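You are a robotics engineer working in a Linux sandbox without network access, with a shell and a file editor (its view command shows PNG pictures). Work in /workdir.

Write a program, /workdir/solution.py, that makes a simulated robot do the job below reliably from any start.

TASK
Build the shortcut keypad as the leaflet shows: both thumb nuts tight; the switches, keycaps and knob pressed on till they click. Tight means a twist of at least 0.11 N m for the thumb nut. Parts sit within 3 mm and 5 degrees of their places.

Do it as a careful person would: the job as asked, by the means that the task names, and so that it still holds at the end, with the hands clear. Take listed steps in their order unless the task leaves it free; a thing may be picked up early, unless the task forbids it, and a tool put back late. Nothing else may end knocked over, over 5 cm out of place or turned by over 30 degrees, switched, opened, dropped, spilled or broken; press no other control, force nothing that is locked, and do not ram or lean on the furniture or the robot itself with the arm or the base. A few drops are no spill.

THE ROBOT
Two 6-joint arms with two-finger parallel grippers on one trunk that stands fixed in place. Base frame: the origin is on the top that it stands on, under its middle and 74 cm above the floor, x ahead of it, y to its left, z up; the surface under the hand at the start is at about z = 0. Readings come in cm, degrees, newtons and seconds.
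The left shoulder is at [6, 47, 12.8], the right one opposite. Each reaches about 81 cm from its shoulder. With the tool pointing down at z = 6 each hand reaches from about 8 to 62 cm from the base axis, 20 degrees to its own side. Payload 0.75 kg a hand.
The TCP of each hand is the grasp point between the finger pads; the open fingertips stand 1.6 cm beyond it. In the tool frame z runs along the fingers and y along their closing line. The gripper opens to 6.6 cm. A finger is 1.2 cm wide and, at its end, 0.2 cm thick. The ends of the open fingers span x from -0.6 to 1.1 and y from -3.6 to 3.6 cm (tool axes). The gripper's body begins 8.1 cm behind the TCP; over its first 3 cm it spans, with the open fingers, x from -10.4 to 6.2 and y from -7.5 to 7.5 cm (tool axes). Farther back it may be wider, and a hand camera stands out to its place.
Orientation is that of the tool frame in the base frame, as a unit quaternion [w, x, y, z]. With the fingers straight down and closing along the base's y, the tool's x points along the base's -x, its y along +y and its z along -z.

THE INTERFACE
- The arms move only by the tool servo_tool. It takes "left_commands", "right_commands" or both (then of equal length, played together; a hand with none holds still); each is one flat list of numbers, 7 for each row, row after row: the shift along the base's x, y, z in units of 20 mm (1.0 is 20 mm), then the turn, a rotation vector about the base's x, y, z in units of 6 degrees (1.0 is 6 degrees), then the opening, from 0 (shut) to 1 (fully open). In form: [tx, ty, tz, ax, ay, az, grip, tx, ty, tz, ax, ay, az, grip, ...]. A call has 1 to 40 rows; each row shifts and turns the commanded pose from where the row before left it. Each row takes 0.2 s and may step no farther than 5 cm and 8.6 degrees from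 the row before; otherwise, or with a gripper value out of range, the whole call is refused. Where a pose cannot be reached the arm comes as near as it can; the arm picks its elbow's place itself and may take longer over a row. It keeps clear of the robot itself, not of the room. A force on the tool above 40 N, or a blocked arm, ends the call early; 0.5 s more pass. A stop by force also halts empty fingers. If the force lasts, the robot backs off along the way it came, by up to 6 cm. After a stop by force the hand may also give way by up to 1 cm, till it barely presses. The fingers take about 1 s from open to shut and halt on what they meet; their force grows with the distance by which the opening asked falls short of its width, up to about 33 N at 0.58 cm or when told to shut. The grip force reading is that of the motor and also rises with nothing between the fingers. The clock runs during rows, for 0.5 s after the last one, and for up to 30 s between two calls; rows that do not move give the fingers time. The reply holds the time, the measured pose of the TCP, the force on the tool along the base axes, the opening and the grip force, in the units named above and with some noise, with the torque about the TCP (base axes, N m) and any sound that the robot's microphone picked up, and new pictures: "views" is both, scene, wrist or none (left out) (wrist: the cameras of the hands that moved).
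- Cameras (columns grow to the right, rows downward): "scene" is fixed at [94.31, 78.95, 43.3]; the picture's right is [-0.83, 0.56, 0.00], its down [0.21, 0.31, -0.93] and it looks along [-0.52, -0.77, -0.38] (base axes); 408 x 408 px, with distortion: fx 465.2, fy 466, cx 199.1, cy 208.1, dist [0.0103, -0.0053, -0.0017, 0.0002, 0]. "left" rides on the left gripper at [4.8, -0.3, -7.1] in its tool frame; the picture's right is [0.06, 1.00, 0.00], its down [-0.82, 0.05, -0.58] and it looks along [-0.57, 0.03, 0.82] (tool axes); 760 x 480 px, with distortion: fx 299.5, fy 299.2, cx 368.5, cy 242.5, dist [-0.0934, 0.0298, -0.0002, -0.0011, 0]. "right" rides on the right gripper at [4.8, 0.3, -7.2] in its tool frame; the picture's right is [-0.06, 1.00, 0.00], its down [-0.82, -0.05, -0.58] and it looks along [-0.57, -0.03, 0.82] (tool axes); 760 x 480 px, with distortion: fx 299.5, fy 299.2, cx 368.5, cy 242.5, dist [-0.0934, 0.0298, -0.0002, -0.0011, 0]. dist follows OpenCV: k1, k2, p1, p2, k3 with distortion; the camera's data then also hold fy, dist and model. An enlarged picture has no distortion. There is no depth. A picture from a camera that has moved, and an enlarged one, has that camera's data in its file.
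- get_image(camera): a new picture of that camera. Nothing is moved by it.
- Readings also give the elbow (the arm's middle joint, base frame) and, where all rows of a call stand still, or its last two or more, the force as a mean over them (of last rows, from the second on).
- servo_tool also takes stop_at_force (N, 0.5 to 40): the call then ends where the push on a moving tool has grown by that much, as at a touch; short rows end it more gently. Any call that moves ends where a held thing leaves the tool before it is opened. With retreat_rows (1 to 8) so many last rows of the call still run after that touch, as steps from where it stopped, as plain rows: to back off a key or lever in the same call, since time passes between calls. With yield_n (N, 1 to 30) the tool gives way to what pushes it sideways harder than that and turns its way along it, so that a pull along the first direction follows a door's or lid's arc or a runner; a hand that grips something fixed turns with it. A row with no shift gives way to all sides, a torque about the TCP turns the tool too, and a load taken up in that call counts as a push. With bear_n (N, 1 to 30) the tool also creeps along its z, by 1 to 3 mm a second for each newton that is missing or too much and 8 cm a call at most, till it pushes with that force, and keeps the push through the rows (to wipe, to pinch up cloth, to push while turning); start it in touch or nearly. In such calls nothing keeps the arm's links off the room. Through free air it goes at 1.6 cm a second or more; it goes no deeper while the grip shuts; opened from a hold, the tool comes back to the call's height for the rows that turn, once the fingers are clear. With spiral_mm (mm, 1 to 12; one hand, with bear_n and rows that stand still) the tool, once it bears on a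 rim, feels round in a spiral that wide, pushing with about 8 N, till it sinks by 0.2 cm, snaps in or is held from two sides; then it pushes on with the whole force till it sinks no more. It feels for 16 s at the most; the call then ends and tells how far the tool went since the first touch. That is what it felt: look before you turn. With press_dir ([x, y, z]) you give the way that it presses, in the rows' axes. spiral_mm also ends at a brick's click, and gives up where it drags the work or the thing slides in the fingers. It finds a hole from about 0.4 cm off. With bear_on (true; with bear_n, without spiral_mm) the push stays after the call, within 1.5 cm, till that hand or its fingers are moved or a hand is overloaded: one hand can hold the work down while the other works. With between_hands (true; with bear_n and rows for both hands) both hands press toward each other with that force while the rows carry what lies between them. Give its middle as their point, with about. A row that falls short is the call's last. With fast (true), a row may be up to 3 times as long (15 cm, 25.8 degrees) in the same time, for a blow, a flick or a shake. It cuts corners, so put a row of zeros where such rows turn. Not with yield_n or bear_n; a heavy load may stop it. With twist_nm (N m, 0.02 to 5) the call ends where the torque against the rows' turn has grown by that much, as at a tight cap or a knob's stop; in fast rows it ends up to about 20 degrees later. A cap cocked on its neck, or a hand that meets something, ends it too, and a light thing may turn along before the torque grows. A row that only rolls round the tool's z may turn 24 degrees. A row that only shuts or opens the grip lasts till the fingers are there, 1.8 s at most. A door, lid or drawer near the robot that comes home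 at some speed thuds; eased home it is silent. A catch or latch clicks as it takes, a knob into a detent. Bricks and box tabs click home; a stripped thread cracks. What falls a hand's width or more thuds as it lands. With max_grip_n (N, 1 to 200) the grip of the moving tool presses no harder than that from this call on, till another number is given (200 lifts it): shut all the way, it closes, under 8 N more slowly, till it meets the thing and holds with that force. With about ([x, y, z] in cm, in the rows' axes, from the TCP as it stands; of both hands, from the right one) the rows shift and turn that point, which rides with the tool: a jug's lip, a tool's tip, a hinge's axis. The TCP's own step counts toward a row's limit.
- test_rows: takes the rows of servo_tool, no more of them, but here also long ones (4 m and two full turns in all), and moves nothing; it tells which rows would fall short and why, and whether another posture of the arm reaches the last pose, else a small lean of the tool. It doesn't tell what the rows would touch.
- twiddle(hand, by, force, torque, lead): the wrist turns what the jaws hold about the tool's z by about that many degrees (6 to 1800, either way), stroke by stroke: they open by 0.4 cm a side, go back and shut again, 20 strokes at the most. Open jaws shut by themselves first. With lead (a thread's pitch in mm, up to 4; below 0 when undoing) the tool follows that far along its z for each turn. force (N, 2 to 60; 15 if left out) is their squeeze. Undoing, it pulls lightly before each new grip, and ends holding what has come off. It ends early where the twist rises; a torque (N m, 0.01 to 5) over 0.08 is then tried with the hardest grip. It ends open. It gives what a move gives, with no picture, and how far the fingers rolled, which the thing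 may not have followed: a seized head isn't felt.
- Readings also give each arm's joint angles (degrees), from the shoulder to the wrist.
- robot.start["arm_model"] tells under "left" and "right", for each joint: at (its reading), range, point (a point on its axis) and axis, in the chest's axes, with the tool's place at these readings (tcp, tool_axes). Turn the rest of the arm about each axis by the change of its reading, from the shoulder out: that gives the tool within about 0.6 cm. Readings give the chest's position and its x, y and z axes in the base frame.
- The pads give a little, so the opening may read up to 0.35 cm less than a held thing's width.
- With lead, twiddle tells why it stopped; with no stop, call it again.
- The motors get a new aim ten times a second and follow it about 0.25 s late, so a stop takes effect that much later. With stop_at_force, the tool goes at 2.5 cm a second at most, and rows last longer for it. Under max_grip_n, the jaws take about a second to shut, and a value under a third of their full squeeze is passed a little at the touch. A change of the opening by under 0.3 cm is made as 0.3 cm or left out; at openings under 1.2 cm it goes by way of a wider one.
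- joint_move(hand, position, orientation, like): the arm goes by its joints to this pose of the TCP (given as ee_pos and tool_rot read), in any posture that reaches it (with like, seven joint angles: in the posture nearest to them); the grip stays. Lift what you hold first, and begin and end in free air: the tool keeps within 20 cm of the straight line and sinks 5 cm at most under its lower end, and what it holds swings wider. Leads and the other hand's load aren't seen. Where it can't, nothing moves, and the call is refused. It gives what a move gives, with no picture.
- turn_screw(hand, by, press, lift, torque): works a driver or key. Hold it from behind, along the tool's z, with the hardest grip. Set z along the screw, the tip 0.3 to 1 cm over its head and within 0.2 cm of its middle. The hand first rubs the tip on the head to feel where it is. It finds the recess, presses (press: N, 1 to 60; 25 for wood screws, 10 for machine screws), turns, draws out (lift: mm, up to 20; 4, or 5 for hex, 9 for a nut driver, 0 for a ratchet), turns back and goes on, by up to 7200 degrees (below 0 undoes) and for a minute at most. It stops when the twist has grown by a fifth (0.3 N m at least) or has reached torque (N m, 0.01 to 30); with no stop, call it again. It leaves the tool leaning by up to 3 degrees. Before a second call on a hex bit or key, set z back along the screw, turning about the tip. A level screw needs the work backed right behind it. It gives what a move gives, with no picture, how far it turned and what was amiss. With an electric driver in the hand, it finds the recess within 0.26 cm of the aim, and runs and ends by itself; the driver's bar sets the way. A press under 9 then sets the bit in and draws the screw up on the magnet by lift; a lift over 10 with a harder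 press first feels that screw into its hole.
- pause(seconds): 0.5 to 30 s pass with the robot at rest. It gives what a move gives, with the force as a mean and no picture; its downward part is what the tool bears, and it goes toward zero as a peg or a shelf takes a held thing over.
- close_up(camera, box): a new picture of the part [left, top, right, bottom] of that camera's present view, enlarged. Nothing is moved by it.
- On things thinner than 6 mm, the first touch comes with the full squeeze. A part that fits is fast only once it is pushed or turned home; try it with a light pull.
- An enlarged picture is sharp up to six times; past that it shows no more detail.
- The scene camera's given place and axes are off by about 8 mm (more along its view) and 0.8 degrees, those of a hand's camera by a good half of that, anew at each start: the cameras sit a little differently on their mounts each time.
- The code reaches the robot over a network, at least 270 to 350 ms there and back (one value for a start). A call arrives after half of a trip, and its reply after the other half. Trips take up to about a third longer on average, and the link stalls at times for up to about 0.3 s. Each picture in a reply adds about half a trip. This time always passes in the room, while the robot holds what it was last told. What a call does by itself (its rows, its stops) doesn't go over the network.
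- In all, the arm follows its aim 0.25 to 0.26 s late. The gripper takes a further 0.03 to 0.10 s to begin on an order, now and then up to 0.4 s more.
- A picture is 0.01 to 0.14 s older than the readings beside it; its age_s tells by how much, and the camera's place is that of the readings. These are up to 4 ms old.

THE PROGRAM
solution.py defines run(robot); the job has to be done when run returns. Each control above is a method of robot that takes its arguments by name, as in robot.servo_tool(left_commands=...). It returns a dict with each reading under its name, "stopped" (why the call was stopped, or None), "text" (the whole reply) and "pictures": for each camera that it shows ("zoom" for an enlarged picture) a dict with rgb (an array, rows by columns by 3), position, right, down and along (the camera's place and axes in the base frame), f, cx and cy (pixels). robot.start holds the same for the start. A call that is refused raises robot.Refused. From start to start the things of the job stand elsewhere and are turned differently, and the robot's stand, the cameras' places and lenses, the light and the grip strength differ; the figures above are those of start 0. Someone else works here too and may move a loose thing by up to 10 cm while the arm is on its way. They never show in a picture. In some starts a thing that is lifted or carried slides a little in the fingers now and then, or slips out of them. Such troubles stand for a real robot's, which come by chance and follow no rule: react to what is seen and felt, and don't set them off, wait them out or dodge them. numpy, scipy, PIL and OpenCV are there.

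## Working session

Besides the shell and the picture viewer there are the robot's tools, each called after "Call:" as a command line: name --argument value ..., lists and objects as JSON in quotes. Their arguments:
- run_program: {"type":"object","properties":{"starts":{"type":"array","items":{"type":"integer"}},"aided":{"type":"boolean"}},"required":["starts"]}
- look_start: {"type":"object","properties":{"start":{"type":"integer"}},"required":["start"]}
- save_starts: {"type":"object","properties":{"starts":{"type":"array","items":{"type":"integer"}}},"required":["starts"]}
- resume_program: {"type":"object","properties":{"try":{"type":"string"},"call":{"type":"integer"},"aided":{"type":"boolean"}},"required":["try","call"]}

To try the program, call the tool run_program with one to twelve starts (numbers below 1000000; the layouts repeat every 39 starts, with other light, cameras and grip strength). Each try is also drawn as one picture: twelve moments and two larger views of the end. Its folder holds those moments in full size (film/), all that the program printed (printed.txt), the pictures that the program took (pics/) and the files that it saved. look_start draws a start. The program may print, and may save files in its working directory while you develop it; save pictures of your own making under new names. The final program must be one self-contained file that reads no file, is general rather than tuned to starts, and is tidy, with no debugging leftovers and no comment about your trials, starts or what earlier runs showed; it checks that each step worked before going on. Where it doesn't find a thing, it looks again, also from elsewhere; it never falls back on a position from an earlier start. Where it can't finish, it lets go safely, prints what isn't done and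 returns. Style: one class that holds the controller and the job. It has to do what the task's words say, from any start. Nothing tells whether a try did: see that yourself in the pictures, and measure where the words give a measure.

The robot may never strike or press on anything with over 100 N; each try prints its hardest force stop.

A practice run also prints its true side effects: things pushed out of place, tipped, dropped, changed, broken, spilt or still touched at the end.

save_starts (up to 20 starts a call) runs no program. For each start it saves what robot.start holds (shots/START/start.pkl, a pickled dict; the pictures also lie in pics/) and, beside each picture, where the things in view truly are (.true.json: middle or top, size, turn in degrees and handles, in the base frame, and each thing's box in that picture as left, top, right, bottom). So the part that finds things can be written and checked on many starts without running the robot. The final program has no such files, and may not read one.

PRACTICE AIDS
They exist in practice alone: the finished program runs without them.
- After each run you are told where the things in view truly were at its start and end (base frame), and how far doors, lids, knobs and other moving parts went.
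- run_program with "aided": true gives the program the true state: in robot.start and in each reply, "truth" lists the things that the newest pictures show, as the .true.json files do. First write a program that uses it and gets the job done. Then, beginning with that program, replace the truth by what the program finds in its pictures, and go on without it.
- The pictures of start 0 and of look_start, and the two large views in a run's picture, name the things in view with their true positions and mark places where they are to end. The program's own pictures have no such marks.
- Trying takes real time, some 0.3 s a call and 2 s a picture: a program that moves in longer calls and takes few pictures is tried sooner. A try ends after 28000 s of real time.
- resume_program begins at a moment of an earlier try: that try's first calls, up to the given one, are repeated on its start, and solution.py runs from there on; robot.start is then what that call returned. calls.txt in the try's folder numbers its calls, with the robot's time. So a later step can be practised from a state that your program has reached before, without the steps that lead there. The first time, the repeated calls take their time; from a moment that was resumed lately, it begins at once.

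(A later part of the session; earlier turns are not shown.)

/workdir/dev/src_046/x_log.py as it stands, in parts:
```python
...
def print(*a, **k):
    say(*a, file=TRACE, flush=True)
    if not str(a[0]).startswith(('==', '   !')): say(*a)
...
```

Call:
run_program --starts '[150,151,152,153,154,155,156,157,158,159,160,161]' --aided false

```text
start 150: the program ran to its end; ended at 1482 s after 774 calls; force stops 0; side effects: none; picture: runs/046_start150/film.png
truly, at the start (base frame, cm): keypad case middle [49.2, -6.1, 1.6], turned 86.0 degrees; brass weight middle [55.7, -35.8, 0.9], turned 91.0 degrees; keypad board middle [49.6, -35.9, 2.0], turned 91.0 degrees; switch plate middle [42.5, -36.1, 1.5], turned 91.0 degrees; thumb nut middle [58.8, 11.8, 1.1], turned 89.0 degrees; thumb nut middle [58.9, 18.3, 1.1], turned 89.0 degrees; key switch middle [52.8, 11.4, 1.2], turned 89.0 degrees; key switch middle [52.8, 16.4, 1.2], turned 89.0 degrees; key switch middle [52.9, 21.4, 1.2], turned 89.0 degrees; key switch middle [53.0, 26.4, 1.2], turned 89.0 degrees; red keycap middle [47.1, 21.4, 1.0], turned 89.0 degrees; yellow keycap middle [47.0, 11.4, 1.0], turned 89.0 degrees; green keycap middle [47.2, 26.4, 1.0], turned 89.0 degrees; blue keycap middle [47.0, 16.4, 1.0], turned 89.0 degrees; volume knob middle [59.0, 25.3, 1.3], turned 89.0 degrees; leaflet middle [20.4, -4.2, 13.3], turned 92.0 degrees
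truly, at the end (base frame, cm): keypad case middle [35.6, 3.2, 1.6], turned 91.0 degrees; switch plate middle [35.5, 3.1, 2.0], turned 91.0 degrees; thumb nut middle [35.2, -5.4, 3.0], turned 46.0 degrees; thumb nut middle [34.9, 11.8, 3.0], turned 48.0 degrees; key switch middle [35.5, 4.9, 2.5], turned 91.0 degrees; red keycap middle [35.6, -2.3, 3.5], turned 90.0 degrees; yellow keycap middle [35.6, 0.1, 3.5], turned 91.0 degrees; green keycap middle [35.6, 2.5, 3.5], turned 90.0 degrees; blue keycap middle [35.5, 4.9, 3.5], turned 91.0 degrees; volume knob middle [35.5, 8.2, 3.3], turned 2.0 degrees; yellow t-shirt middle [32.9, 40.2, 3.1], its own corners (two of the hem, then the upper outer ends) [[29.5, 43.0, 0.2], [35.3, 41.9, 0.1], [41.5, 43.4, 0.1], [28.1, 36.5, 0.1]], the middle of its top edge [38.5, 38.6, 2.2], 20% lying open; keypad board tray middle [48.9, -36.0, 0.7], turned 91.0 degrees; keypad switch tray middle [54.0, 18.8, 0.6], turned 90.0 degrees; leaflet middle [20.4, -4.2, 13.3], turned 92.0 degrees
A thumb nut is tight, with a twist of 0.31 N m as read.
A thumb nut is tight, with a twist of 0.31 N m as read.
Setback with the yellow keycap: the yellow keycap sits askew in the fingers.
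The keypad is built.

start 151: the program ran to its end; ended at 1451 s after 724 calls; force stops 0; side effects: none; picture: runs/046_start151/film.png
truly, at the start (base frame, cm): keypad case middle [51.8, 3.1, 1.6], turned 99.0 degrees; brass weight middle [57.5, -22.8, 0.9], turned 84.0 degrees; keypad board middle [51.5, -22.1, 2.0], turned 84.0 degrees; switch plate middle [44.3, -21.3, 1.5], turned 84.0 degrees; thumb nut middle [56.0, 21.7, 1.1], turned 90.0 degrees; thumb nut middle [56.0, 28.2, 1.1], turned 90.0 degrees; key switch middle [50.0, 21.1, 1.2], turned 90.0 degrees; key switch middle [50.0, 26.1, 1.2], turned 90.0 degrees; key switch middle [49.9, 31.1, 1.2], turned 90.0 degrees; key switch middle [49.9, 36.1, 1.2], turned 90.0 degrees; red keycap middle [44.1, 31.1, 1.0], turned 90.0 degrees; yellow keycap middle [44.2, 21.1, 1.0], turned 90.0 degrees; green keycap middle [44.1, 36.1, 1.0], turned 90.0 degrees; blue keycap middle [44.2, 26.1, 1.0], turned 90.0 degrees; volume knob middle [55.9, 35.2, 1.3], turned 90.0 degrees; leaflet middle [19.1, 0.0, 13.3], turned 100.0 degrees
truly, at the end (base frame, cm): keypad case middle [37.3, 4.2, 1.6], turned 92.0 degrees; switch plate middle [37.3, 4.2, 2.0], turned 92.0 degrees; thumb nut middle [37.1, -4.5, 3.0], turned 78.0 degrees; thumb nut middle [36.6, 12.7, 3.0], turned 70.0 degrees; key switch middle [37.3, 6.0, 2.5], turned 92.0 degrees; red keycap middle [37.5, -1.2, 3.5], turned 91.0 degrees; yellow keycap middle [37.4, 1.2, 3.5], turned 92.0 degrees; green keycap middle [37.4, 3.6, 3.5], turned 92.0 degrees; blue keycap middle [37.3, 6.0, 3.5], turned 92.0 degrees; volume knob middle [37.2, 9.3, 3.3], turned 92.0 degrees; keypad switch tray middle [50.7, 28.6, 0.6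], turned 90.0 degrees; yellow t-shirt middle [32.9, 50.2, 3.1], its own corners (two of the hem, then the upper outer ends) [[29.5, 53.0, 0.2], [35.3, 51.9, 0.1], [41.5, 53.4, 0.1], [28.1, 46.5, 0.1]], the middle of its top edge [38.5, 48.6, 2.2], 20% lying open; keypad board tray middle [50.4, -22.0, 0.7], turned 84.0 degrees; leaflet middle [19.1, 0.0, 13.3], turned 100.0 degrees
A thumb nut is tight, with a twist of 0.34 N m as read.
A thumb nut is tight, with a twist of 0.25 N m as read.
Setback with the knob: the knob is not where it was expected.
The keypad is built.

start 152: the program ran to its end; ended at 1362 s after 707 calls; force stops 0; side effects: none; picture: runs/046_start152/film.png
truly, at the start (base frame, cm): keypad case middle [50.5, -7.9, 1.6], turned 62.0 degrees; brass weight middle [59.0, -33.1, 0.9], turned 85.0 degrees; keypad board middle [53.0, -32.7, 2.0], turned 85.0 degrees; switch plate middle [45.9, -32.1, 1.5], turned 85.0 degrees; thumb nut middle [56.2, 12.1, 1.1], turned 94.0 degrees; thumb nut middle [55.8, 18.6, 1.1], turned 94.0 degrees; key switch middle [50.2, 11.2, 1.2], turned 94.0 degrees; key switch middle [49.9, 16.2, 1.2], turned 94.0 degrees; key switch middle [49.6, 21.2, 1.2], turned 94.0 degrees; key switch middle [49.2, 26.2, 1.2], turned 94.0 degrees; red keycap middle [43.8, 20.8, 1.0], turned 94.0 degrees; yellow keycap middle [44.5, 10.8, 1.0], turned 94.0 degrees; green keycap middle [43.4, 25.8, 1.0], turned 94.0 degrees; blue keycap middle [44.1, 15.8, 1.0], turned 94.0 degrees; volume knob middle [55.3, 25.6, 1.3], turned 94.0 degrees; leaflet middle [22.1, -5.7, 13.3], turned 106.0 degrees
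truly, at the end (base frame, cm): keypad case middle [33.3, 13.5, 1.6], turned 105.0 degrees; switch plate middle [33.3, 13.5, 2.0], turned 105.0 degrees; thumb nut middle [35.0, 5.1, 3.0], turned 67.0 degrees; thumb nut middle [30.6, 21.7, 3.0], turned 91.0 degrees; key switch middle [34.1, 10.6, 2.5], turned 104.0 degrees; key switch middle [34.7, 8.3, 2.5], turned 104.0 degrees; key switch middle [32.8, 15.2, 2.5], turned 105.0 degrees; red keycap middle [34.7, 8.3, 3.5], turned 105.0 degrees; yellow keycap middle [34.1, 10.6, 3.5], turned 105.0 degrees; green keycap middle [33.5, 12.9, 3.5], turned 105.0 degrees; blue keycap middle [32.8, 15.2, 3.5], turned 105.0 degrees; volume knob middle [32.0, 18.4, 3.3], turned 105.0 degrees; yellow t-shirt middle [32.9, 40.2, 3.1], its own corners (two of the hem, then the upper outer ends) [[29.5, 43.0, 0.2], [35.3, 41.9, 0.1], [41.5, 43.4, 0.1], [28.1, 36.5, 0.1]], the middle of its top edge [38.5, 38.6, 2.2], 20% lying open; keypad board tray middle [52.5, -32.6, 0.7], turned 85.0 degrees; keypad switch tray middle [50.5, 18.7, 0.6], turned 94.0 degrees; leaflet middle [22.1, -5.7, 13.3], turned 106.0 degrees
A thumb nut is tight, with a twist of 0.29 N m as read.
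A thumb nut is tight, with a twist of 0.23 N m as read.
The keypad is built.

start 153: the program ran to its end; ended at 1415 s after 727 calls; force stops 0; side effects: none; picture: runs/046_start153/film.png
truly, at the start (base frame, cm): keypad case middle [50.6, -7.9, 1.6], turned 94.0 degrees; brass weight middle [58.6, -32.8, 0.9], turned 96.0 degrees; keypad board middle [52.6, -33.4, 2.0], turned 96.0 degrees; switch plate middle [45.4, -34.2, 1.5], turned 96.0 degrees; thumb nut middle [55.3, 12.7, 1.1], turned 93.0 degrees; thumb nut middle [54.9, 19.2, 1.1], turned 93.0 degrees; key switch middle [49.4, 11.9, 1.2], turned 93.0 degrees; key switch middle [49.1, 16.9, 1.2], turned 93.0 degrees; key switch middle [48.8, 21.8, 1.2], turned 93.0 degrees; key switch middle [48.5, 26.8, 1.2], turned 93.0 degrees; red keycap middle [43.0, 21.5, 1.0], turned 93.0 degrees; yellow keycap middle [43.6, 11.5, 1.0], turned 93.0 degrees; green keycap middle [42.7, 26.5, 1.0], turned 93.0 degrees; blue keycap middle [43.3, 16.5, 1.0], turned 93.0 degrees; volume knob middle [54.5, 26.2, 1.3], turned 93.0 degrees; leaflet middle [18.0, -6.8, 13.3], turned 96.0 degrees
truly, at the end (base frame, cm): keypad case middle [35.0, 2.9, 1.6], turned 91.0 degrees; switch plate middle [35.0, 2.9, 2.0], turned 91.0 degrees; thumb nut middle [34.7, -5.7, 3.0], turned 79.0 degrees; thumb nut middle [34.3, 11.5, 3.0], turned 79.0 degrees; key switch middle [35.0, 4.7, 2.5], turned 92.0 degrees; red keycap middle [35.1, -2.5, 3.5], turned 91.0 degrees; yellow keycap middle [35.1, -0.1, 3.5], turned 91.0 degrees; green keycap middle [35.0, 2.3, 3.5], turned 91.0 degrees; blue keycap middle [35.0, 4.7, 3.5], turned 91.0 degrees; volume knob middle [34.8, 8.0, 3.3], turned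 91.0 degrees; yellow t-shirt middle [32.9, 40.2, 3.1], its own corners (two of the hem, then the upper outer ends) [[29.5, 43.0, 0.2], [35.3, 41.9, 0.1], [41.5, 43.4, 0.1], [28.1, 36.5, 0.1]], the middle of its top edge [38.5, 38.6, 2.2], 20% lying open; keypad board tray middle [51.8, -33.5, 0.7], turned 96.0 degrees; keypad switch tray middle [49.7, 19.4, 0.6], turned 93.0 degrees; leaflet middle [18.0, -6.8, 13.3], turned 96.0 degrees
A thumb nut is tight, with a twist of 0.31 N m as read.
A thumb nut is tight, with a twist of 0.29 N m as read.
The keypad is built.

start 154: the program ran to its end; ended at 1494 s after 768 calls; force stops 0; side effects: none; picture: runs/046_start154/film.png
truly, at the start (base frame, cm): keypad case middle [51.0, -7.2, 1.6], turned 86.0 degrees; brass weight middle [60.3, -35.9, 0.9], turned 85.0 degrees; keypad board middle [54.3, -35.4, 2.0], turned 85.0 degrees; switch plate middle [47.1, -34.8, 1.5], turned 85.0 degrees; thumb nut middle [56.7, 11.2, 1.1], turned 77.0 degrees; thumb nut middle [58.1, 17.5, 1.1], turned 77.0 degrees; key switch middle [50.7, 12.1, 1.2], turned 77.0 degrees; key switch middle [51.8, 16.9, 1.2], turned 77.0 degrees; key switch middle [53.0, 21.8, 1.2], turned 77.0 degrees; key switch middle [54.1, 26.7, 1.2], turned 77.0 degrees; red keycap middle [47.3, 23.1, 1.0], turned 77.0 degrees; yellow keycap middle [45.1, 13.4, 1.0], turned 77.0 degrees; green keycap middle [48.4, 28.0, 1.0], turned 77.0 degrees; blue keycap middle [46.2, 18.2, 1.0], turned 77.0 degrees; volume knob middle [59.7, 24.4, 1.3], turned 77.0 degrees; leaflet middle [20.2, -4.7, 13.3], turned 93.0 degrees
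truly, at the end (base frame, cm): keypad case middle [36.3, 3.6, 1.6], turned 95.0 degrees; switch plate middle [36.3, 3.6, 2.0], turned 95.0 degrees; thumb nut middle [36.5, -5.0, 3.0], turned 50.0 degrees; thumb nut middle [35.1, 12.1, 3.0], turned 51.0 degrees; key switch middle [36.2, 5.4, 2.5], turned 95.0 degrees; key switch middle [36.5, 0.6, 2.5], turned 95.0 degrees; key switch middle [36.7, -1.8, 2.5], turned 94.0 degrees; key switch middle [36.4, 3.0, 2.5], turned 95.0 degrees; red keycap middle [36.7, -1.8, 3.5], turned 94.0 degrees; yellow keycap middle [36.5, 0.6, 3.5], turned 93.0 degrees; green keycap middle [36.4, 3.0, 3.5], turned 94.0 degrees; blue keycap middle [36.2, 5.4, 3.5], turned 95.0 degrees; volume knob middle [35.9, 8.7, 3.3], turned -26.0 degrees; yellow t-shirt middle [32.9, 40.2, 3.1], its own corners (two of the hem, then the upper outer ends) [[29.5, 43.0, 0.2], [35.3, 41.9, 0.1], [41.5, 43.4, 0.1], [28.1, 36.5, 0.1]], the middle of its top edge [38.5, 38.6, 2.2], 20% lying open; keypad board tray middle [53.5, -35.3, 0.7], turned 85.0 degrees; keypad switch tray middle [53.2, 19.2, 0.6], turned 77.0 degrees
Setback with the brass weight: the right hand was stopped (stopped in row 6 (right hand): the held thing left the tool; the commanded pose is now the measured one).
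A thumb nut is tight, with a twist of 0.34 N m as read.
A thumb nut is tight, with a twist of 0.34 N m as read.
The keypad is built.

start 155: the program ran to its end; ended at 1362 s after 720 calls; force stops 0; side effects: none; picture: runs/046_start155/film.png
truly, at the start (base frame, cm): keypad case middle [52.1, -7.3, 1.6], turned 66.0 degrees; brass weight middle [57.9, -32.5, 0.9], turned 86.0 degrees; keypad board middle [51.9, -32.1, 2.0], turned 86.0 degrees; switch plate middle [44.7, -31.5, 1.5], turned 86.0 degrees; thumb nut middle [55.0, 11.4, 1.1], turned 88.0 degrees; thumb nut middle [55.2, 17.9, 1.1], turned 88.0 degrees; key switch middle [48.9, 11.2, 1.2], turned 88.0 degrees; key switch middle [49.1, 16.2, 1.2], turned 88.0 degrees; key switch middle [49.3, 21.2, 1.2], turned 88.0 degrees; key switch middle [49.5, 26.2, 1.2], turned 88.0 degrees; red keycap middle [43.5, 21.4, 1.0], turned 88.0 degrees; yellow keycap middle [43.1, 11.4, 1.0], turned 88.0 degrees; green keycap middle [43.7, 26.4, 1.0], turned 88.0 degrees; blue keycap middle [43.3, 16.4, 1.0], turned 88.0 degrees; volume knob middle [55.5, 24.9, 1.3], turned 88.0 degrees; leaflet middle [21.3, -4.3, 13.3], turned 97.0 degrees
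truly, at the end (base frame, cm): keypad case middle [35.1, 2.1, 1.6], turned 95.0 degrees; switch plate middle [35.0, 2.1, 2.0], turned 95.0 degrees; thumb nut middle [35.3, -6.5, 3.0], turned 56.0 degrees; thumb nut middle [33.8, 10.6, 3.0], turned 79.0 degrees; key switch middle [34.9, 3.9, 2.5], turned 95.0 degrees; red keycap middle [35.5, -3.3, 3.5], turned 95.0 degrees; yellow keycap middle [35.3, -0.9, 3.5], turned 95.0 degrees; green keycap middle [35.1, 1.5, 3.5], turned 95.0 degrees; blue keycap middle [34.9, 3.9, 3.5], turned 95.0 degrees; volume knob middle [34.6, 7.1, 3.3], turned 95.0 degrees; yellow t-shirt middle [32.9, 40.2, 3.1], its own corners (two of the hem, then the upper outer ends) [[29.5, 43.0, 0.2], [35.3, 41.9, 0.1], [41.5, 43.4, 0.1], [28.1, 36.5, 0.1]], the middle of its top edge [38.5, 38.6, 2.2], 20% lying open; keypad board tray middle [51.1, -32.0, 0.7], turned 86.0 degrees; keypad switch tray middle [50.0, 18.6, 0.6], turned 88.0 degrees; leaflet middle [21.3, -4.3, 13.3], turned 97.0 degrees
A thumb nut is tight, with a twist of 0.32 N m as read.
A thumb nut is tight, with a twist of 0.31 N m as read.
The keypad is built.

start 156: the program ran to its end; ended at 1503 s after 758 calls; force stops 0; side effects: none; picture: runs/046_start156/film.png
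truly, at the start (base frame, cm): keypad case middle [48.9, 7.2, 1.6], turned 65.0 degrees; brass weight middle [56.2, -17.9, 0.9], turned 103.0 degrees; keypad board middle [50.3, -19.2, 2.0], turned 103.0 degrees; switch plate middle [43.3, -20.8, 1.5], turned 103.0 degrees; thumb nut middle [60.2, 27.7, 1.1], turned 100.0 degrees; thumb nut middle [59.0, 34.1, 1.1], turned 100.0 degrees; key switch middle [54.4, 26.1, 1.2], turned 100.0 degrees; key switch middle [53.4, 31.0, 1.2], turned 100.0 degrees; key switch middle [52.5, 35.9, 1.2], turned 100.0 degrees; key switch middle [51.6, 40.9, 1.2], turned 100.0 degrees; red keycap middle [46.8, 34.9, 1.0], turned 100.0 degrees; yellow keycap middle [48.7, 25.0, 1.0], turned 100.0 degrees; green keycap middle [45.9, 39.8, 1.0], turned 100.0 degrees; blue keycap middle [47.7, 30.0, 1.0], turned 100.0 degrees; volume knob middle [57.7, 41.0, 1.3], turned 100.0 degrees; leaflet middle [22.0, 9.6, 13.3], turned 92.0 degrees
truly, at the end (base frame, cm): keypad case middle [37.8, 18.1, 1.6], turned 94.0 degrees; switch plate middle [37.8, 18.1, 2.0], turned 94.0 degrees; thumb nut middle [37.8, 9.5, 3.0], turned 73.0 degrees; thumb nut middle [36.7, 26.6, 3.0], turned 80.0 degrees; key switch middle [37.9, 17.5, 2.5], turned 94.0 degrees; key switch middle [37.7, 19.9, 2.5], turned 94.0 degrees; red keycap middle [38.2, 12.7, 3.5], turned 94.0 degrees; yellow keycap middle [38.0, 15.1, 3.5], turned 94.0 degrees; green keycap middle [37.9, 17.5, 3.5], turned 94.0 degrees; blue keycap middle [37.7, 19.9, 3.5], turned 94.0 degrees; volume knob middle [37.5, 23.2, 3.3], turned 94.0 degrees; keypad switch tray middle [53.8, 33.6, 0.6], turned 100.0 degrees; keypad board tray middle [50.1, -19.3, 0.7], turned 103.0 degrees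; yellow t-shirt middle [32.9, 55.2, 3.1], its own corners (two of the hem, then the upper outer ends) [[29.5, 58.0, 0.2], [35.3, 56.9, 0.1], [41.5, 58.4, 0.1], [28.1, 51.5, 0.1]], the middle of its top edge [38.5, 53.6, 2.2], 20% lying open; leaflet middle [22.0, 9.6, 13.3], turned 92.0 degrees
Setback with the thumb nut: the case is not where it was expected.
A thumb nut is tight, with a twist of 0.32 N m as read.
A thumb nut is tight, with a twist of 0.32 N m as read.
The keypad is built.

start 157: the program ran to its end; ended at 1443 s after 755 calls; force stops 0; side effects: none; picture: runs/046_start157/film.png
truly, at the start (base frame, cm): keypad case middle [43.8, -1.9, 1.6], turned 89.0 degrees; brass weight middle [52.7, -28.0, 0.9], turned 90.0 degrees; keypad board middle [46.7, -27.9, 2.0], turned 90.0 degrees; switch plate middle [39.5, -27.9, 1.5], turned 90.0 degrees; thumb nut middle [53.6, 17.3, 1.1], turned 93.0 degrees; thumb nut middle [53.2, 23.8, 1.1], turned 93.0 degrees; key switch middle [47.7, 16.4, 1.2], turned 93.0 degrees; key switch middle [47.4, 21.4, 1.2], turned 93.0 degrees; key switch middle [47.1, 26.4, 1.2], turned 93.0 degrees; key switch middle [46.8, 31.4, 1.2], turned 93.0 degrees; red keycap middle [41.3, 26.1, 1.0], turned 93.0 degrees; yellow keycap middle [41.9, 16.1, 1.0], turned 93.0 degrees; green keycap middle [41.0, 31.0, 1.0], turned 93.0 degrees; blue keycap middle [41.6, 21.1, 1.0], turned 93.0 degrees; volume knob middle [52.8, 30.8, 1.3], turned 93.0 degrees; leaflet middle [16.0, 0.8, 13.3], turned 90.0 degrees
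truly, at the end (base frame, cm): keypad case middle [32.3, 1.0, 1.6], turned 89.0 degrees; switch plate middle [32.3, 0.9, 2.0], turned 89.0 degrees; thumb nut middle [31.7, -7.6, 3.0], turned 104.0 degrees; thumb nut middle [31.9, 9.6, 3.0], turned 77.0 degrees; key switch middle [32.3, 2.7, 2.5], turned 89.0 degrees; red keycap middle [32.2, -4.5, 3.5], turned 89.0 degrees; yellow keycap middle [32.3, -2.1, 3.5], turned 89.0 degrees; green keycap middle [32.3, 0.3, 3.5], turned 89.0 degrees; blue keycap middle [32.3, 2.7, 3.5], turned 89.0 degrees; volume knob middle [32.4, 6.0, 3.3], turned 91.0 degrees; keypad board tray middle [45.9, -27.9, 0.7], turned 90.0 degrees; keypad switch tray middle [48.0, 23.9, 0.6], turned 93.0 degrees; leaflet middle [16.0, 0.8, 13.3], turned 90.0 degrees
A thumb nut is tight, with a twist of 0.27 N m as read.
A thumb nut is tight, with a twist of 0.35 N m as read.
The keypad is built.

start 158: the program ran to its end; ended at 1666 s after 890 calls; force stops 0; side effects: none; picture: runs/046_start158/film.png
truly, at the start (base frame, cm): keypad case middle [49.1, -4.9, 1.6], turned 91.0 degrees; brass weight middle [57.1, -38.8, 0.9], turned 60.0 degrees; keypad board middle [51.9, -35.7, 2.0], turned 60.0 degrees; switch plate middle [45.7, -32.1, 1.5], turned 60.0 degrees; thumb nut middle [54.4, 12.0, 1.1], turned 88.0 degrees; thumb nut middle [54.6, 18.5, 1.1], turned 88.0 degrees; key switch middle [48.4, 11.6, 1.2], turned 88.0 degrees; key switch middle [48.5, 16.6, 1.2], turned 88.0 degrees; key switch middle [48.7, 21.6, 1.2], turned 88.0 degrees; key switch middle [48.8, 26.6, 1.2], turned 88.0 degrees; red keycap middle [42.9, 21.8, 1.0], turned 88.0 degrees; yellow keycap middle [42.6, 11.8, 1.0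], turned 88.0 degrees; green keycap middle [43.0, 26.8, 1.0], turned 88.0 degrees; blue keycap middle [42.7, 16.8, 1.0], turned 88.0 degrees; volume knob middle [54.8, 25.5, 1.3], turned 88.0 degrees; leaflet middle [20.2, -9.6, 13.3], turned 95.0 degrees
truly, at the end (base frame, cm): keypad case middle [33.0, 7.5, 1.6], turned 96.0 degrees; brass weight middle [33.1, 7.4, 1.0], turned 96.0 degrees; switch plate middle [33.0, 7.4, 2.0], turned 96.0 degrees; thumb nut middle [33.4, -1.1, 3.0], turned 81.0 degrees; thumb nut middle [31.7, 16.0, 3.0], turned 89.0 degrees; key switch middle [33.1, 6.8, 2.5], turned 96.0 degrees; key switch middle [33.3, 4.4, 2.5], turned 96.0 degrees; key switch middle [33.6, 2.0, 2.5], turned 96.0 degrees; key switch middle [32.9, 9.2, 2.5], turned 96.0 degrees; red keycap middle [33.6, 2.0, 3.5], turned 96.0 degrees; yellow keycap middle [33.3, 4.4, 3.5], turned 95.0 degrees; green keycap middle [33.1, 6.8, 3.5], turned 95.0 degrees; blue keycap middle [32.9, 9.2, 3.5], turned 96.0 degrees; volume knob middle [32.6, 12.5, 3.3], turned 81.0 degrees; yellow t-shirt middle [32.9, 40.2, 3.1], its own corners (two of the hem, then the upper outer ends) [[29.5, 43.0, 0.2], [35.3, 41.9, 0.1], [41.5, 43.4, 0.1], [28.1, 36.5, 0.1]], the middle of its top edge [38.5, 38.6, 2.2], 20% lying open; keypad board tray middle [51.2, -35.4, 0.7], turned 60.0 degrees
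A thumb nut is tight, with a twist of 0.29 N m as read.
A thumb nut is tight, with a twist of 0.29 N m as read.
Setback with the red keycap: the red keycap is not where it was expected.
Setback with the knob: the knob does not go onto its seat.
Setback with the knob: the knob does not go onto its seat.
The keypad is built.

start 159: the program ran to its end; ended at 1573 s after 811 calls; force stops 0; side effects: none; picture: runs/046_start159/film.png
truly, at the start (base frame, cm): keypad case middle [49.8, -8.9, 1.6], turned 85.0 degrees; brass weight middle [57.4, -34.8, 0.9], turned 95.0 degrees; keypad board middle [51.4, -35.3, 2.0], turned 95.0 degrees; switch plate middle [44.2, -35.8, 1.5], turned 95.0 degrees; thumb nut middle [59.5, 12.3, 1.1], turned 95.0 degrees; thumb nut middle [59.0, 18.8, 1.1], turned 95.0 degrees; key switch middle [53.6, 11.3, 1.2], turned 95.0 degrees; key switch middle [53.2, 16.3, 1.2], turned 95.0 degrees; key switch middle [52.7, 21.2, 1.2], turned 95.0 degrees; key switch middle [52.3, 26.2, 1.2], turned 95.0 degrees; red keycap middle [46.9, 20.7, 1.0], turned 95.0 degrees; yellow keycap middle [47.8, 10.8, 1.0], turned 95.0 degrees; green keycap middle [46.5, 25.7, 1.0], turned 95.0 degrees; blue keycap middle [47.4, 15.8, 1.0], turned 95.0 degrees; volume knob middle [58.4, 25.8, 1.3], turned 95.0 degrees; leaflet middle [20.0, -5.0, 13.3], turned 79.0 degrees
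truly, at the end (base frame, cm): keypad case middle [36.4, 3.8, 1.6], turned 79.0 degrees; switch plate middle [36.3, 3.8, 2.0], turned 79.0 degrees; thumb nut middle [34.2, -4.6, 3.0], turned 43.0 degrees; thumb nut middle [37.6, 12.3, 3.0], turned 37.0 degrees; key switch middle [35.7, 0.8, 2.5], turned 79.0 degrees; red keycap middle [35.3, -1.5, 3.5], turned 79.0 degrees; yellow keycap middle [35.7, 0.8, 3.5], turned 79.0 degrees; green keycap middle [36.2, 3.2, 3.5], turned 79.0 degrees; blue keycap middle [36.7, 5.5, 3.5], turned 79.0 degrees; volume knob middle [37.3, 8.8, 3.3], turned -11.0 degrees; yellow t-shirt middle [32.9, 40.2, 3.1], its own corners (two of the hem, then the upper outer ends) [[29.5, 43.0, 0.2], [35.3, 41.9, 0.1], [41.5, 43.4, 0.1], [28.1, 36.5, 0.1]], the middle of its top edge [38.5, 38.6, 2.2], 20% lying open; keypad board tray middle [50.6, -35.3, 0.7], turned 95.0 degrees; keypad switch tray middle [53.7, 18.8, 0.6], turned 95.0 degrees; folded yellow t-shirt middle [49.2, 64.7, 3.5], turned 91.0 degrees; folded yellow t-shirt middle [48.2, 64.3, 1.4], turned 89.0 degrees; shirt tray middle [49.5, 64.2, 0.6], turned 90.0 degrees
A thumb nut is tight, with a twist of 0.28 N m as read.
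A thumb nut is tight, with a twist of 0.27 N m as read.
Setback with the knob: the knob does not go onto its seat.
The keypad is built.

start 160: the program ran to its end; ended at 1413 s after 710 calls; force stops 0; side effects: none; picture: runs/046_start160/film.png
truly, at the start (base frame, cm): keypad case middle [48.7, -5.9, 1.6], turned 76.0 degrees; brass weight middle [58.6, -33.0, 0.9], turned 107.0 degrees; keypad board middle [52.8, -34.7, 2.0], turned 107.0 degrees; switch plate middle [46.0, -36.9, 1.5], turned 107.0 degrees; thumb nut middle [56.7, 12.0, 1.1], turned 92.0 degrees; thumb nut middle [56.5, 18.5, 1.1], turned 92.0 degrees; key switch middle [50.7, 11.3, 1.2], turned 92.0 degrees; key switch middle [50.6, 16.3, 1.2], turned 92.0 degrees; key switch middle [50.4, 21.3, 1.2], turned 92.0 degrees; key switch middle [50.3, 26.3, 1.2], turned 92.0 degrees; red keycap middle [44.6, 21.1, 1.0], turned 92.0 degrees; yellow keycap middle [44.9, 11.1, 1.0], turned 92.0 degrees; green keycap middle [44.5, 26.1, 1.0], turned 92.0 degrees; blue keycap middle [44.8, 16.1, 1.0], turned 92.0 degrees; volume knob middle [56.3, 25.5, 1.3], turned 92.0 degrees; leaflet middle [22.0, -5.5, 13.3], turned 82.0 degrees
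truly, at the end (base frame, cm): keypad case middle [28.6, 26.0, 1.6], turned -2.0 degrees; brass weight middle [28.6, 26.0, 1.0], turned -2.0 degrees; switch plate middle [28.6, 26.0, 2.0], turned -2.0 degrees; thumb nut middle [20.0, 26.8, 3.0], turned -40.0 degrees; thumb nut middle [37.2, 26.3, 3.0], turned 3.0 degrees; key switch middle [30.4, 25.9, 2.5], turned -2.0 degrees; red keycap middle [23.2, 26.2, 3.5], turned -2.0 degrees; yellow keycap middle [25.6, 26.1, 3.5], turned -2.0 degrees; green keycap middle [28.0, 26.0, 3.5], turned -2.0 degrees; blue keycap middle [30.4, 25.9, 3.5], turned -2.0 degrees; volume knob middle [33.7, 25.8, 3.3], turned -2.0 degrees; yellow t-shirt middle [33.0, 40.1, 2.8], its own corners (two of the hem, then the upper outer ends) [[29.5, 43.0, 0.2], [35.3, 41.9, 0.1], [41.5, 43.4, 0.1], [28.1, 36.6, 0.1]], the middle of its top edge [38.2, 37.7, 2.5], 20% lying open; keypad board tray middle [52.6, -34.8, 0.7], turned 107.0 degrees; keypad switch tray middle [51.3, 18.8, 0.6], turned 92.0 degrees; folded yellow t-shirt middle [49.2, 64.7, 3.5], turned 91.0 degrees; folded yellow t-shirt middle [48.2, 64.3, 1.4], turned 89.0 degrees
A thumb nut is tight, with a twist of 0.26 N m as read.
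A thumb nut is tight, with a twist of 0.27 N m as read.
The keypad is built.

start 161: the program ran to its end; ended at 1813 s after 929 calls; force stops 0; side effects: none; picture: runs/046_start161/film.png
truly, at the start (base frame, cm): keypad case middle [50.3, 5.2, 1.6], turned 91.0 degrees; brass weight middle [59.3, -24.3, 0.9], turned 80.0 degrees; keypad board middle [53.4, -23.2, 2.0], turned 80.0 degrees; switch plate middle [46.3, -21.9, 1.5], turned 80.0 degrees; thumb nut middle [55.1, 22.3, 1.1], turned 88.0 degrees; thumb nut middle [55.4, 28.8, 1.1], turned 88.0 degrees; key switch middle [49.1, 22.0, 1.2], turned 88.0 degrees; key switch middle [49.3, 27.0, 1.2], turned 88.0 degrees; key switch middle [49.5, 32.0, 1.2], turned 88.0 degrees; key switch middle [49.6, 37.0, 1.2], turned 88.0 degrees; red keycap middle [43.7, 32.2, 1.0], turned 88.0 degrees; yellow keycap middle [43.3, 22.2, 1.0], turned 88.0 degrees; green keycap middle [43.8, 37.2, 1.0], turned 88.0 degrees; blue keycap middle [43.5, 27.2, 1.0], turned 88.0 degrees; volume knob middle [55.6, 35.8, 1.3], turned 88.0 degrees; leaflet middle [20.6, 2.0, 13.3], turned 87.0 degrees
truly, at the end (base frame, cm): keypad case middle [36.7, 5.2, 1.6], turned 88.0 degrees; switch plate middle [36.7, 5.1, 2.0], turned 88.0 degrees; thumb nut middle [35.9, -3.4, 3.0], turned 72.0 degrees; thumb nut middle [36.4, 13.8, 3.0], turned 79.0 degrees; key switch middle [36.7, 6.9, 2.5], turned 88.0 degrees; red keycap middle [36.6, -0.3, 3.5], turned 88.0 degrees; yellow keycap middle [36.6, 2.1, 3.5], turned -92.0 degrees; green keycap middle [36.7, 4.5, 3.5], turned 89.0 degrees; blue keycap middle [36.7, 6.9, 3.5], turned 89.0 degrees; volume knob middle [36.8, 10.2, 3.3], turned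 89.0 degrees; keypad switch tray middle [50.2, 29.5, 0.6], turned 88.0 degrees; yellow t-shirt middle [32.9, 50.2, 3.1], its own corners (two of the hem, then the upper outer ends) [[29.5, 53.0, 0.2], [35.3, 51.9, 0.1], [41.5, 53.4, 0.1], [28.1, 46.5, 0.1]], the middle of its top edge [38.5, 48.6, 2.2], 20% lying open; keypad board tray middle [52.7, -23.0, 0.7], turned 80.0 degrees; leaflet middle [20.6, 2.0, 13.3], turned 87.0 degrees
A thumb nut is tight, with a twist of 0.23 N m as read.
A thumb nut is tight, with a twist of 0.32 N m as read.
Setback with the key switch: the key switch is not where it was expected.
Setback with the yellow keycap: the yellow keycap is not in its place.
The keypad is built.
```

```bash
cd /workdir; cmp solution.py dev/final_046.py && echo same; cmp solution.py runs/046_start161/solution.py && echo same as run; for s in 150 154 160 161; do echo $s $(ls runs/046_start$s/pics | wc -l) $(ls runs/046_start$s/pics | grep png | tail -4); done; cat dev/grid.py
```

```text
same
same as run
150 426 825_zoom.png 826_left.png 833_left.png 834_zoom.png
154 416 818_left.png 819_zoom.png 829_left.png 830_zoom.png
160 396 762_zoom.png 763_left.png 770_left.png 771_zoom.png
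161 504 982_left.png 983_zoom.png 993_left.png 994_zoom.png
import sys,cv2,numpy as np,glob
# usage: grid.py cols scale files...
cols=int(sys.argv[1]); sc=float(sys.argv[2]); fs=sys.argv[3:]
ims=[cv2.imread(f) for f in fs]
ims=[cv2.resize(i,None,fx=sc,fy=sc,interpolation=cv2.INTER_AREA if sc<1 else cv2.INTER_CUBIC) for i in ims]
H=max(i.shape[0] for i in ims);W=max(i.shape[1] for i in ims)
M=np.zeros((H*((len(ims)+cols-1)//cols),W*cols,3),np.uint8)
for k,i in enumerate(ims):
    cv2.putText(i,fs[k].split('/')[-1][:-4],(4,14),0,0.5,(255,255,0),1)
    M[k//cols*H:k//cols*H+i.shape[0],k%cols*W:k%cols*W+i.shape[1]]=i
cv2.imwrite('/workdir/dev/m.png',M)
```

View /workdir/runs/046_start161/film.png

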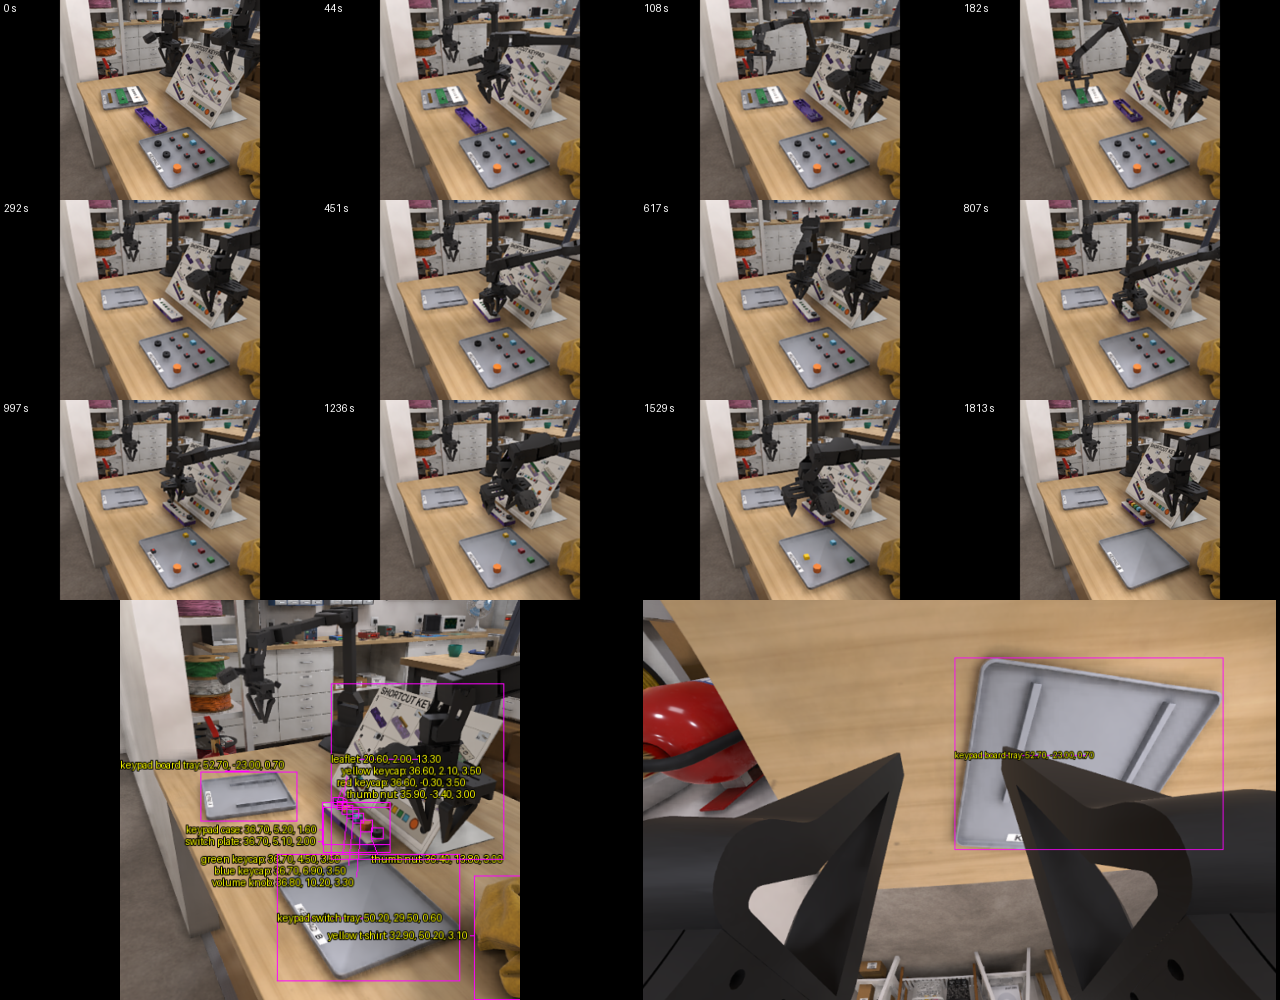

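```bash
cd /workdir/dev; python3 - <<'E'
import glob,cv2,numpy as np
ims=[]
for s in range(150,162):
    fs=sorted(glob.glob(f'/workdir/runs/046_start{s}/pics/*_left.png'),key=lambda p:int(p.split('/')[-1].split('_')[0]))
    i=cv2.imread(fs[-1])[0:400,130:630].copy(); cv2.putText(i,str(s),(4,18),0,0.7,(255,255,0),2); ims.append(i)
cv2.imwrite('m.png',np.vstack([np.hstack(ims[k:k+4]) for k in (0,4,8)]))
E
```

```text
(no output)
```

View /workdir/dev/m.png

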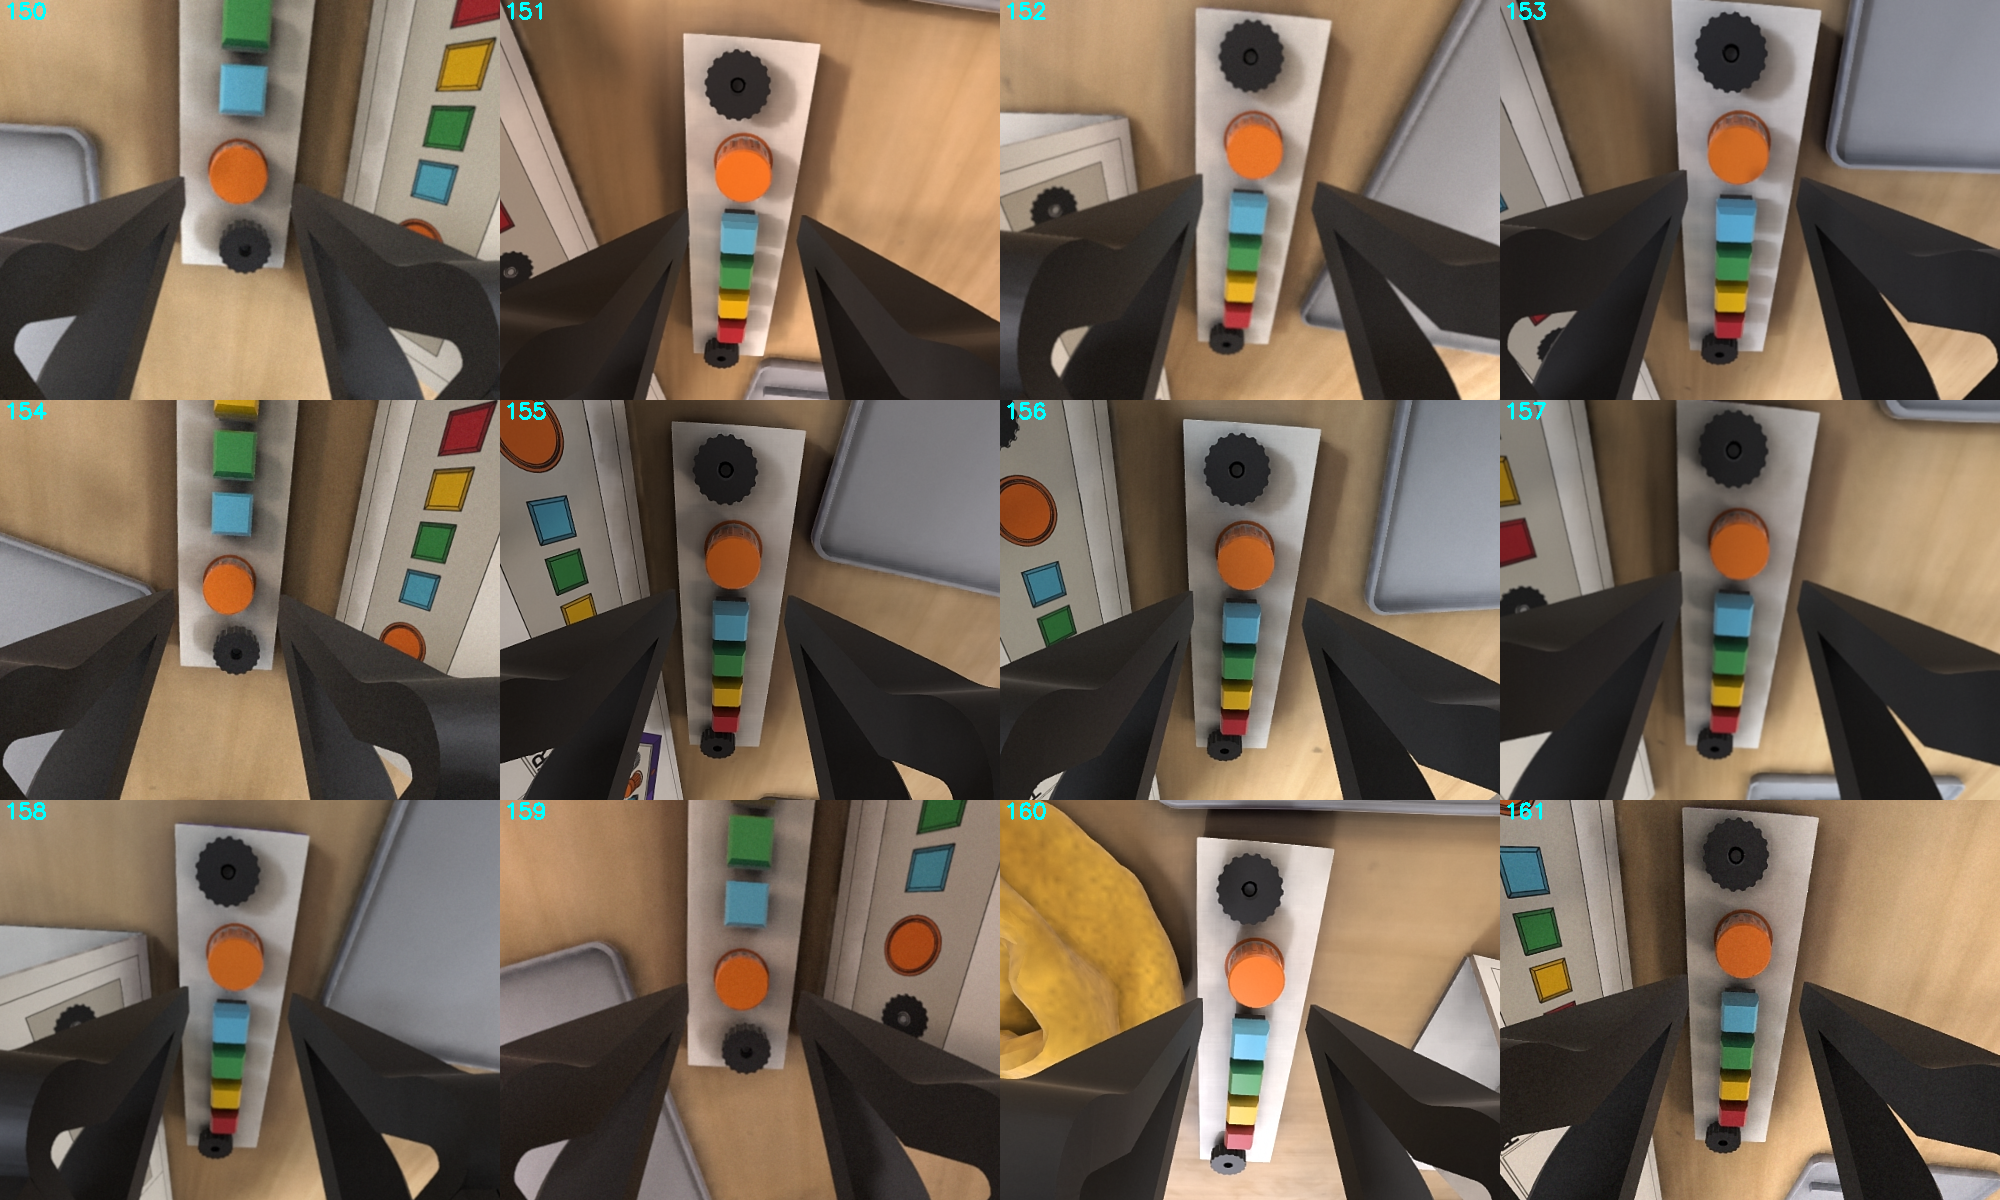

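```bash
cd /workdir/dev; python3 - <<'E'
import glob,cv2,numpy as np,re
def sheet(s,t0,t1,out,cols=8,cam=('left','right'),most=32):
    d=f'/workdir/runs/046_start{s}'
    calls=[l.split() for l in open(d+'/calls.txt')]
    fs=sorted(glob.glob(d+'/pics/*.png'),key=lambda p:int(p.split('/')[-1].split('_')[0]))
    shots=[c for c in calls if len(c)>3 and c[3] in('get_image','close_up')]
    fs=[f for f in fs if int(f.split('/')[-1].split('_')[0])>0]
    print(s,len(fs),len(shots))
    sel=[(f,float(c[1])) for f,c in zip(fs,shots) if t0<=float(c[1])<=t1 and f.split('_')[-1][:-4] in cam]
    sel=[sel[i] for i in np.unique(np.linspace(0,len(sel)-1,most).round().astype(int))]
    ims=[]
    for f,t in sel:
        i=cv2.resize(cv2.imread(f)[:400,130:630],(250,200),interpolation=cv2.INTER_AREA); cv2.putText(i,f'{s} {t:.0f}s',(3,13),0,0.45,(255,255,0),1); ims.append(i)
    ims+=[ims[0]*0]*(-len(ims)%cols)
    cv2.imwrite(out,np.vstack([np.hstack(ims[k:k+cols]) for k in range(0,len(ims),cols)]))
sheet(154,85,230,'m.png',most=24)
sheet(161,1330,1620,'m2.png',most=32)
sheet(150,1170,1330,'m3.png',most=24)
E
```

```text
154 205 205
161 249 249
150 210 210
```

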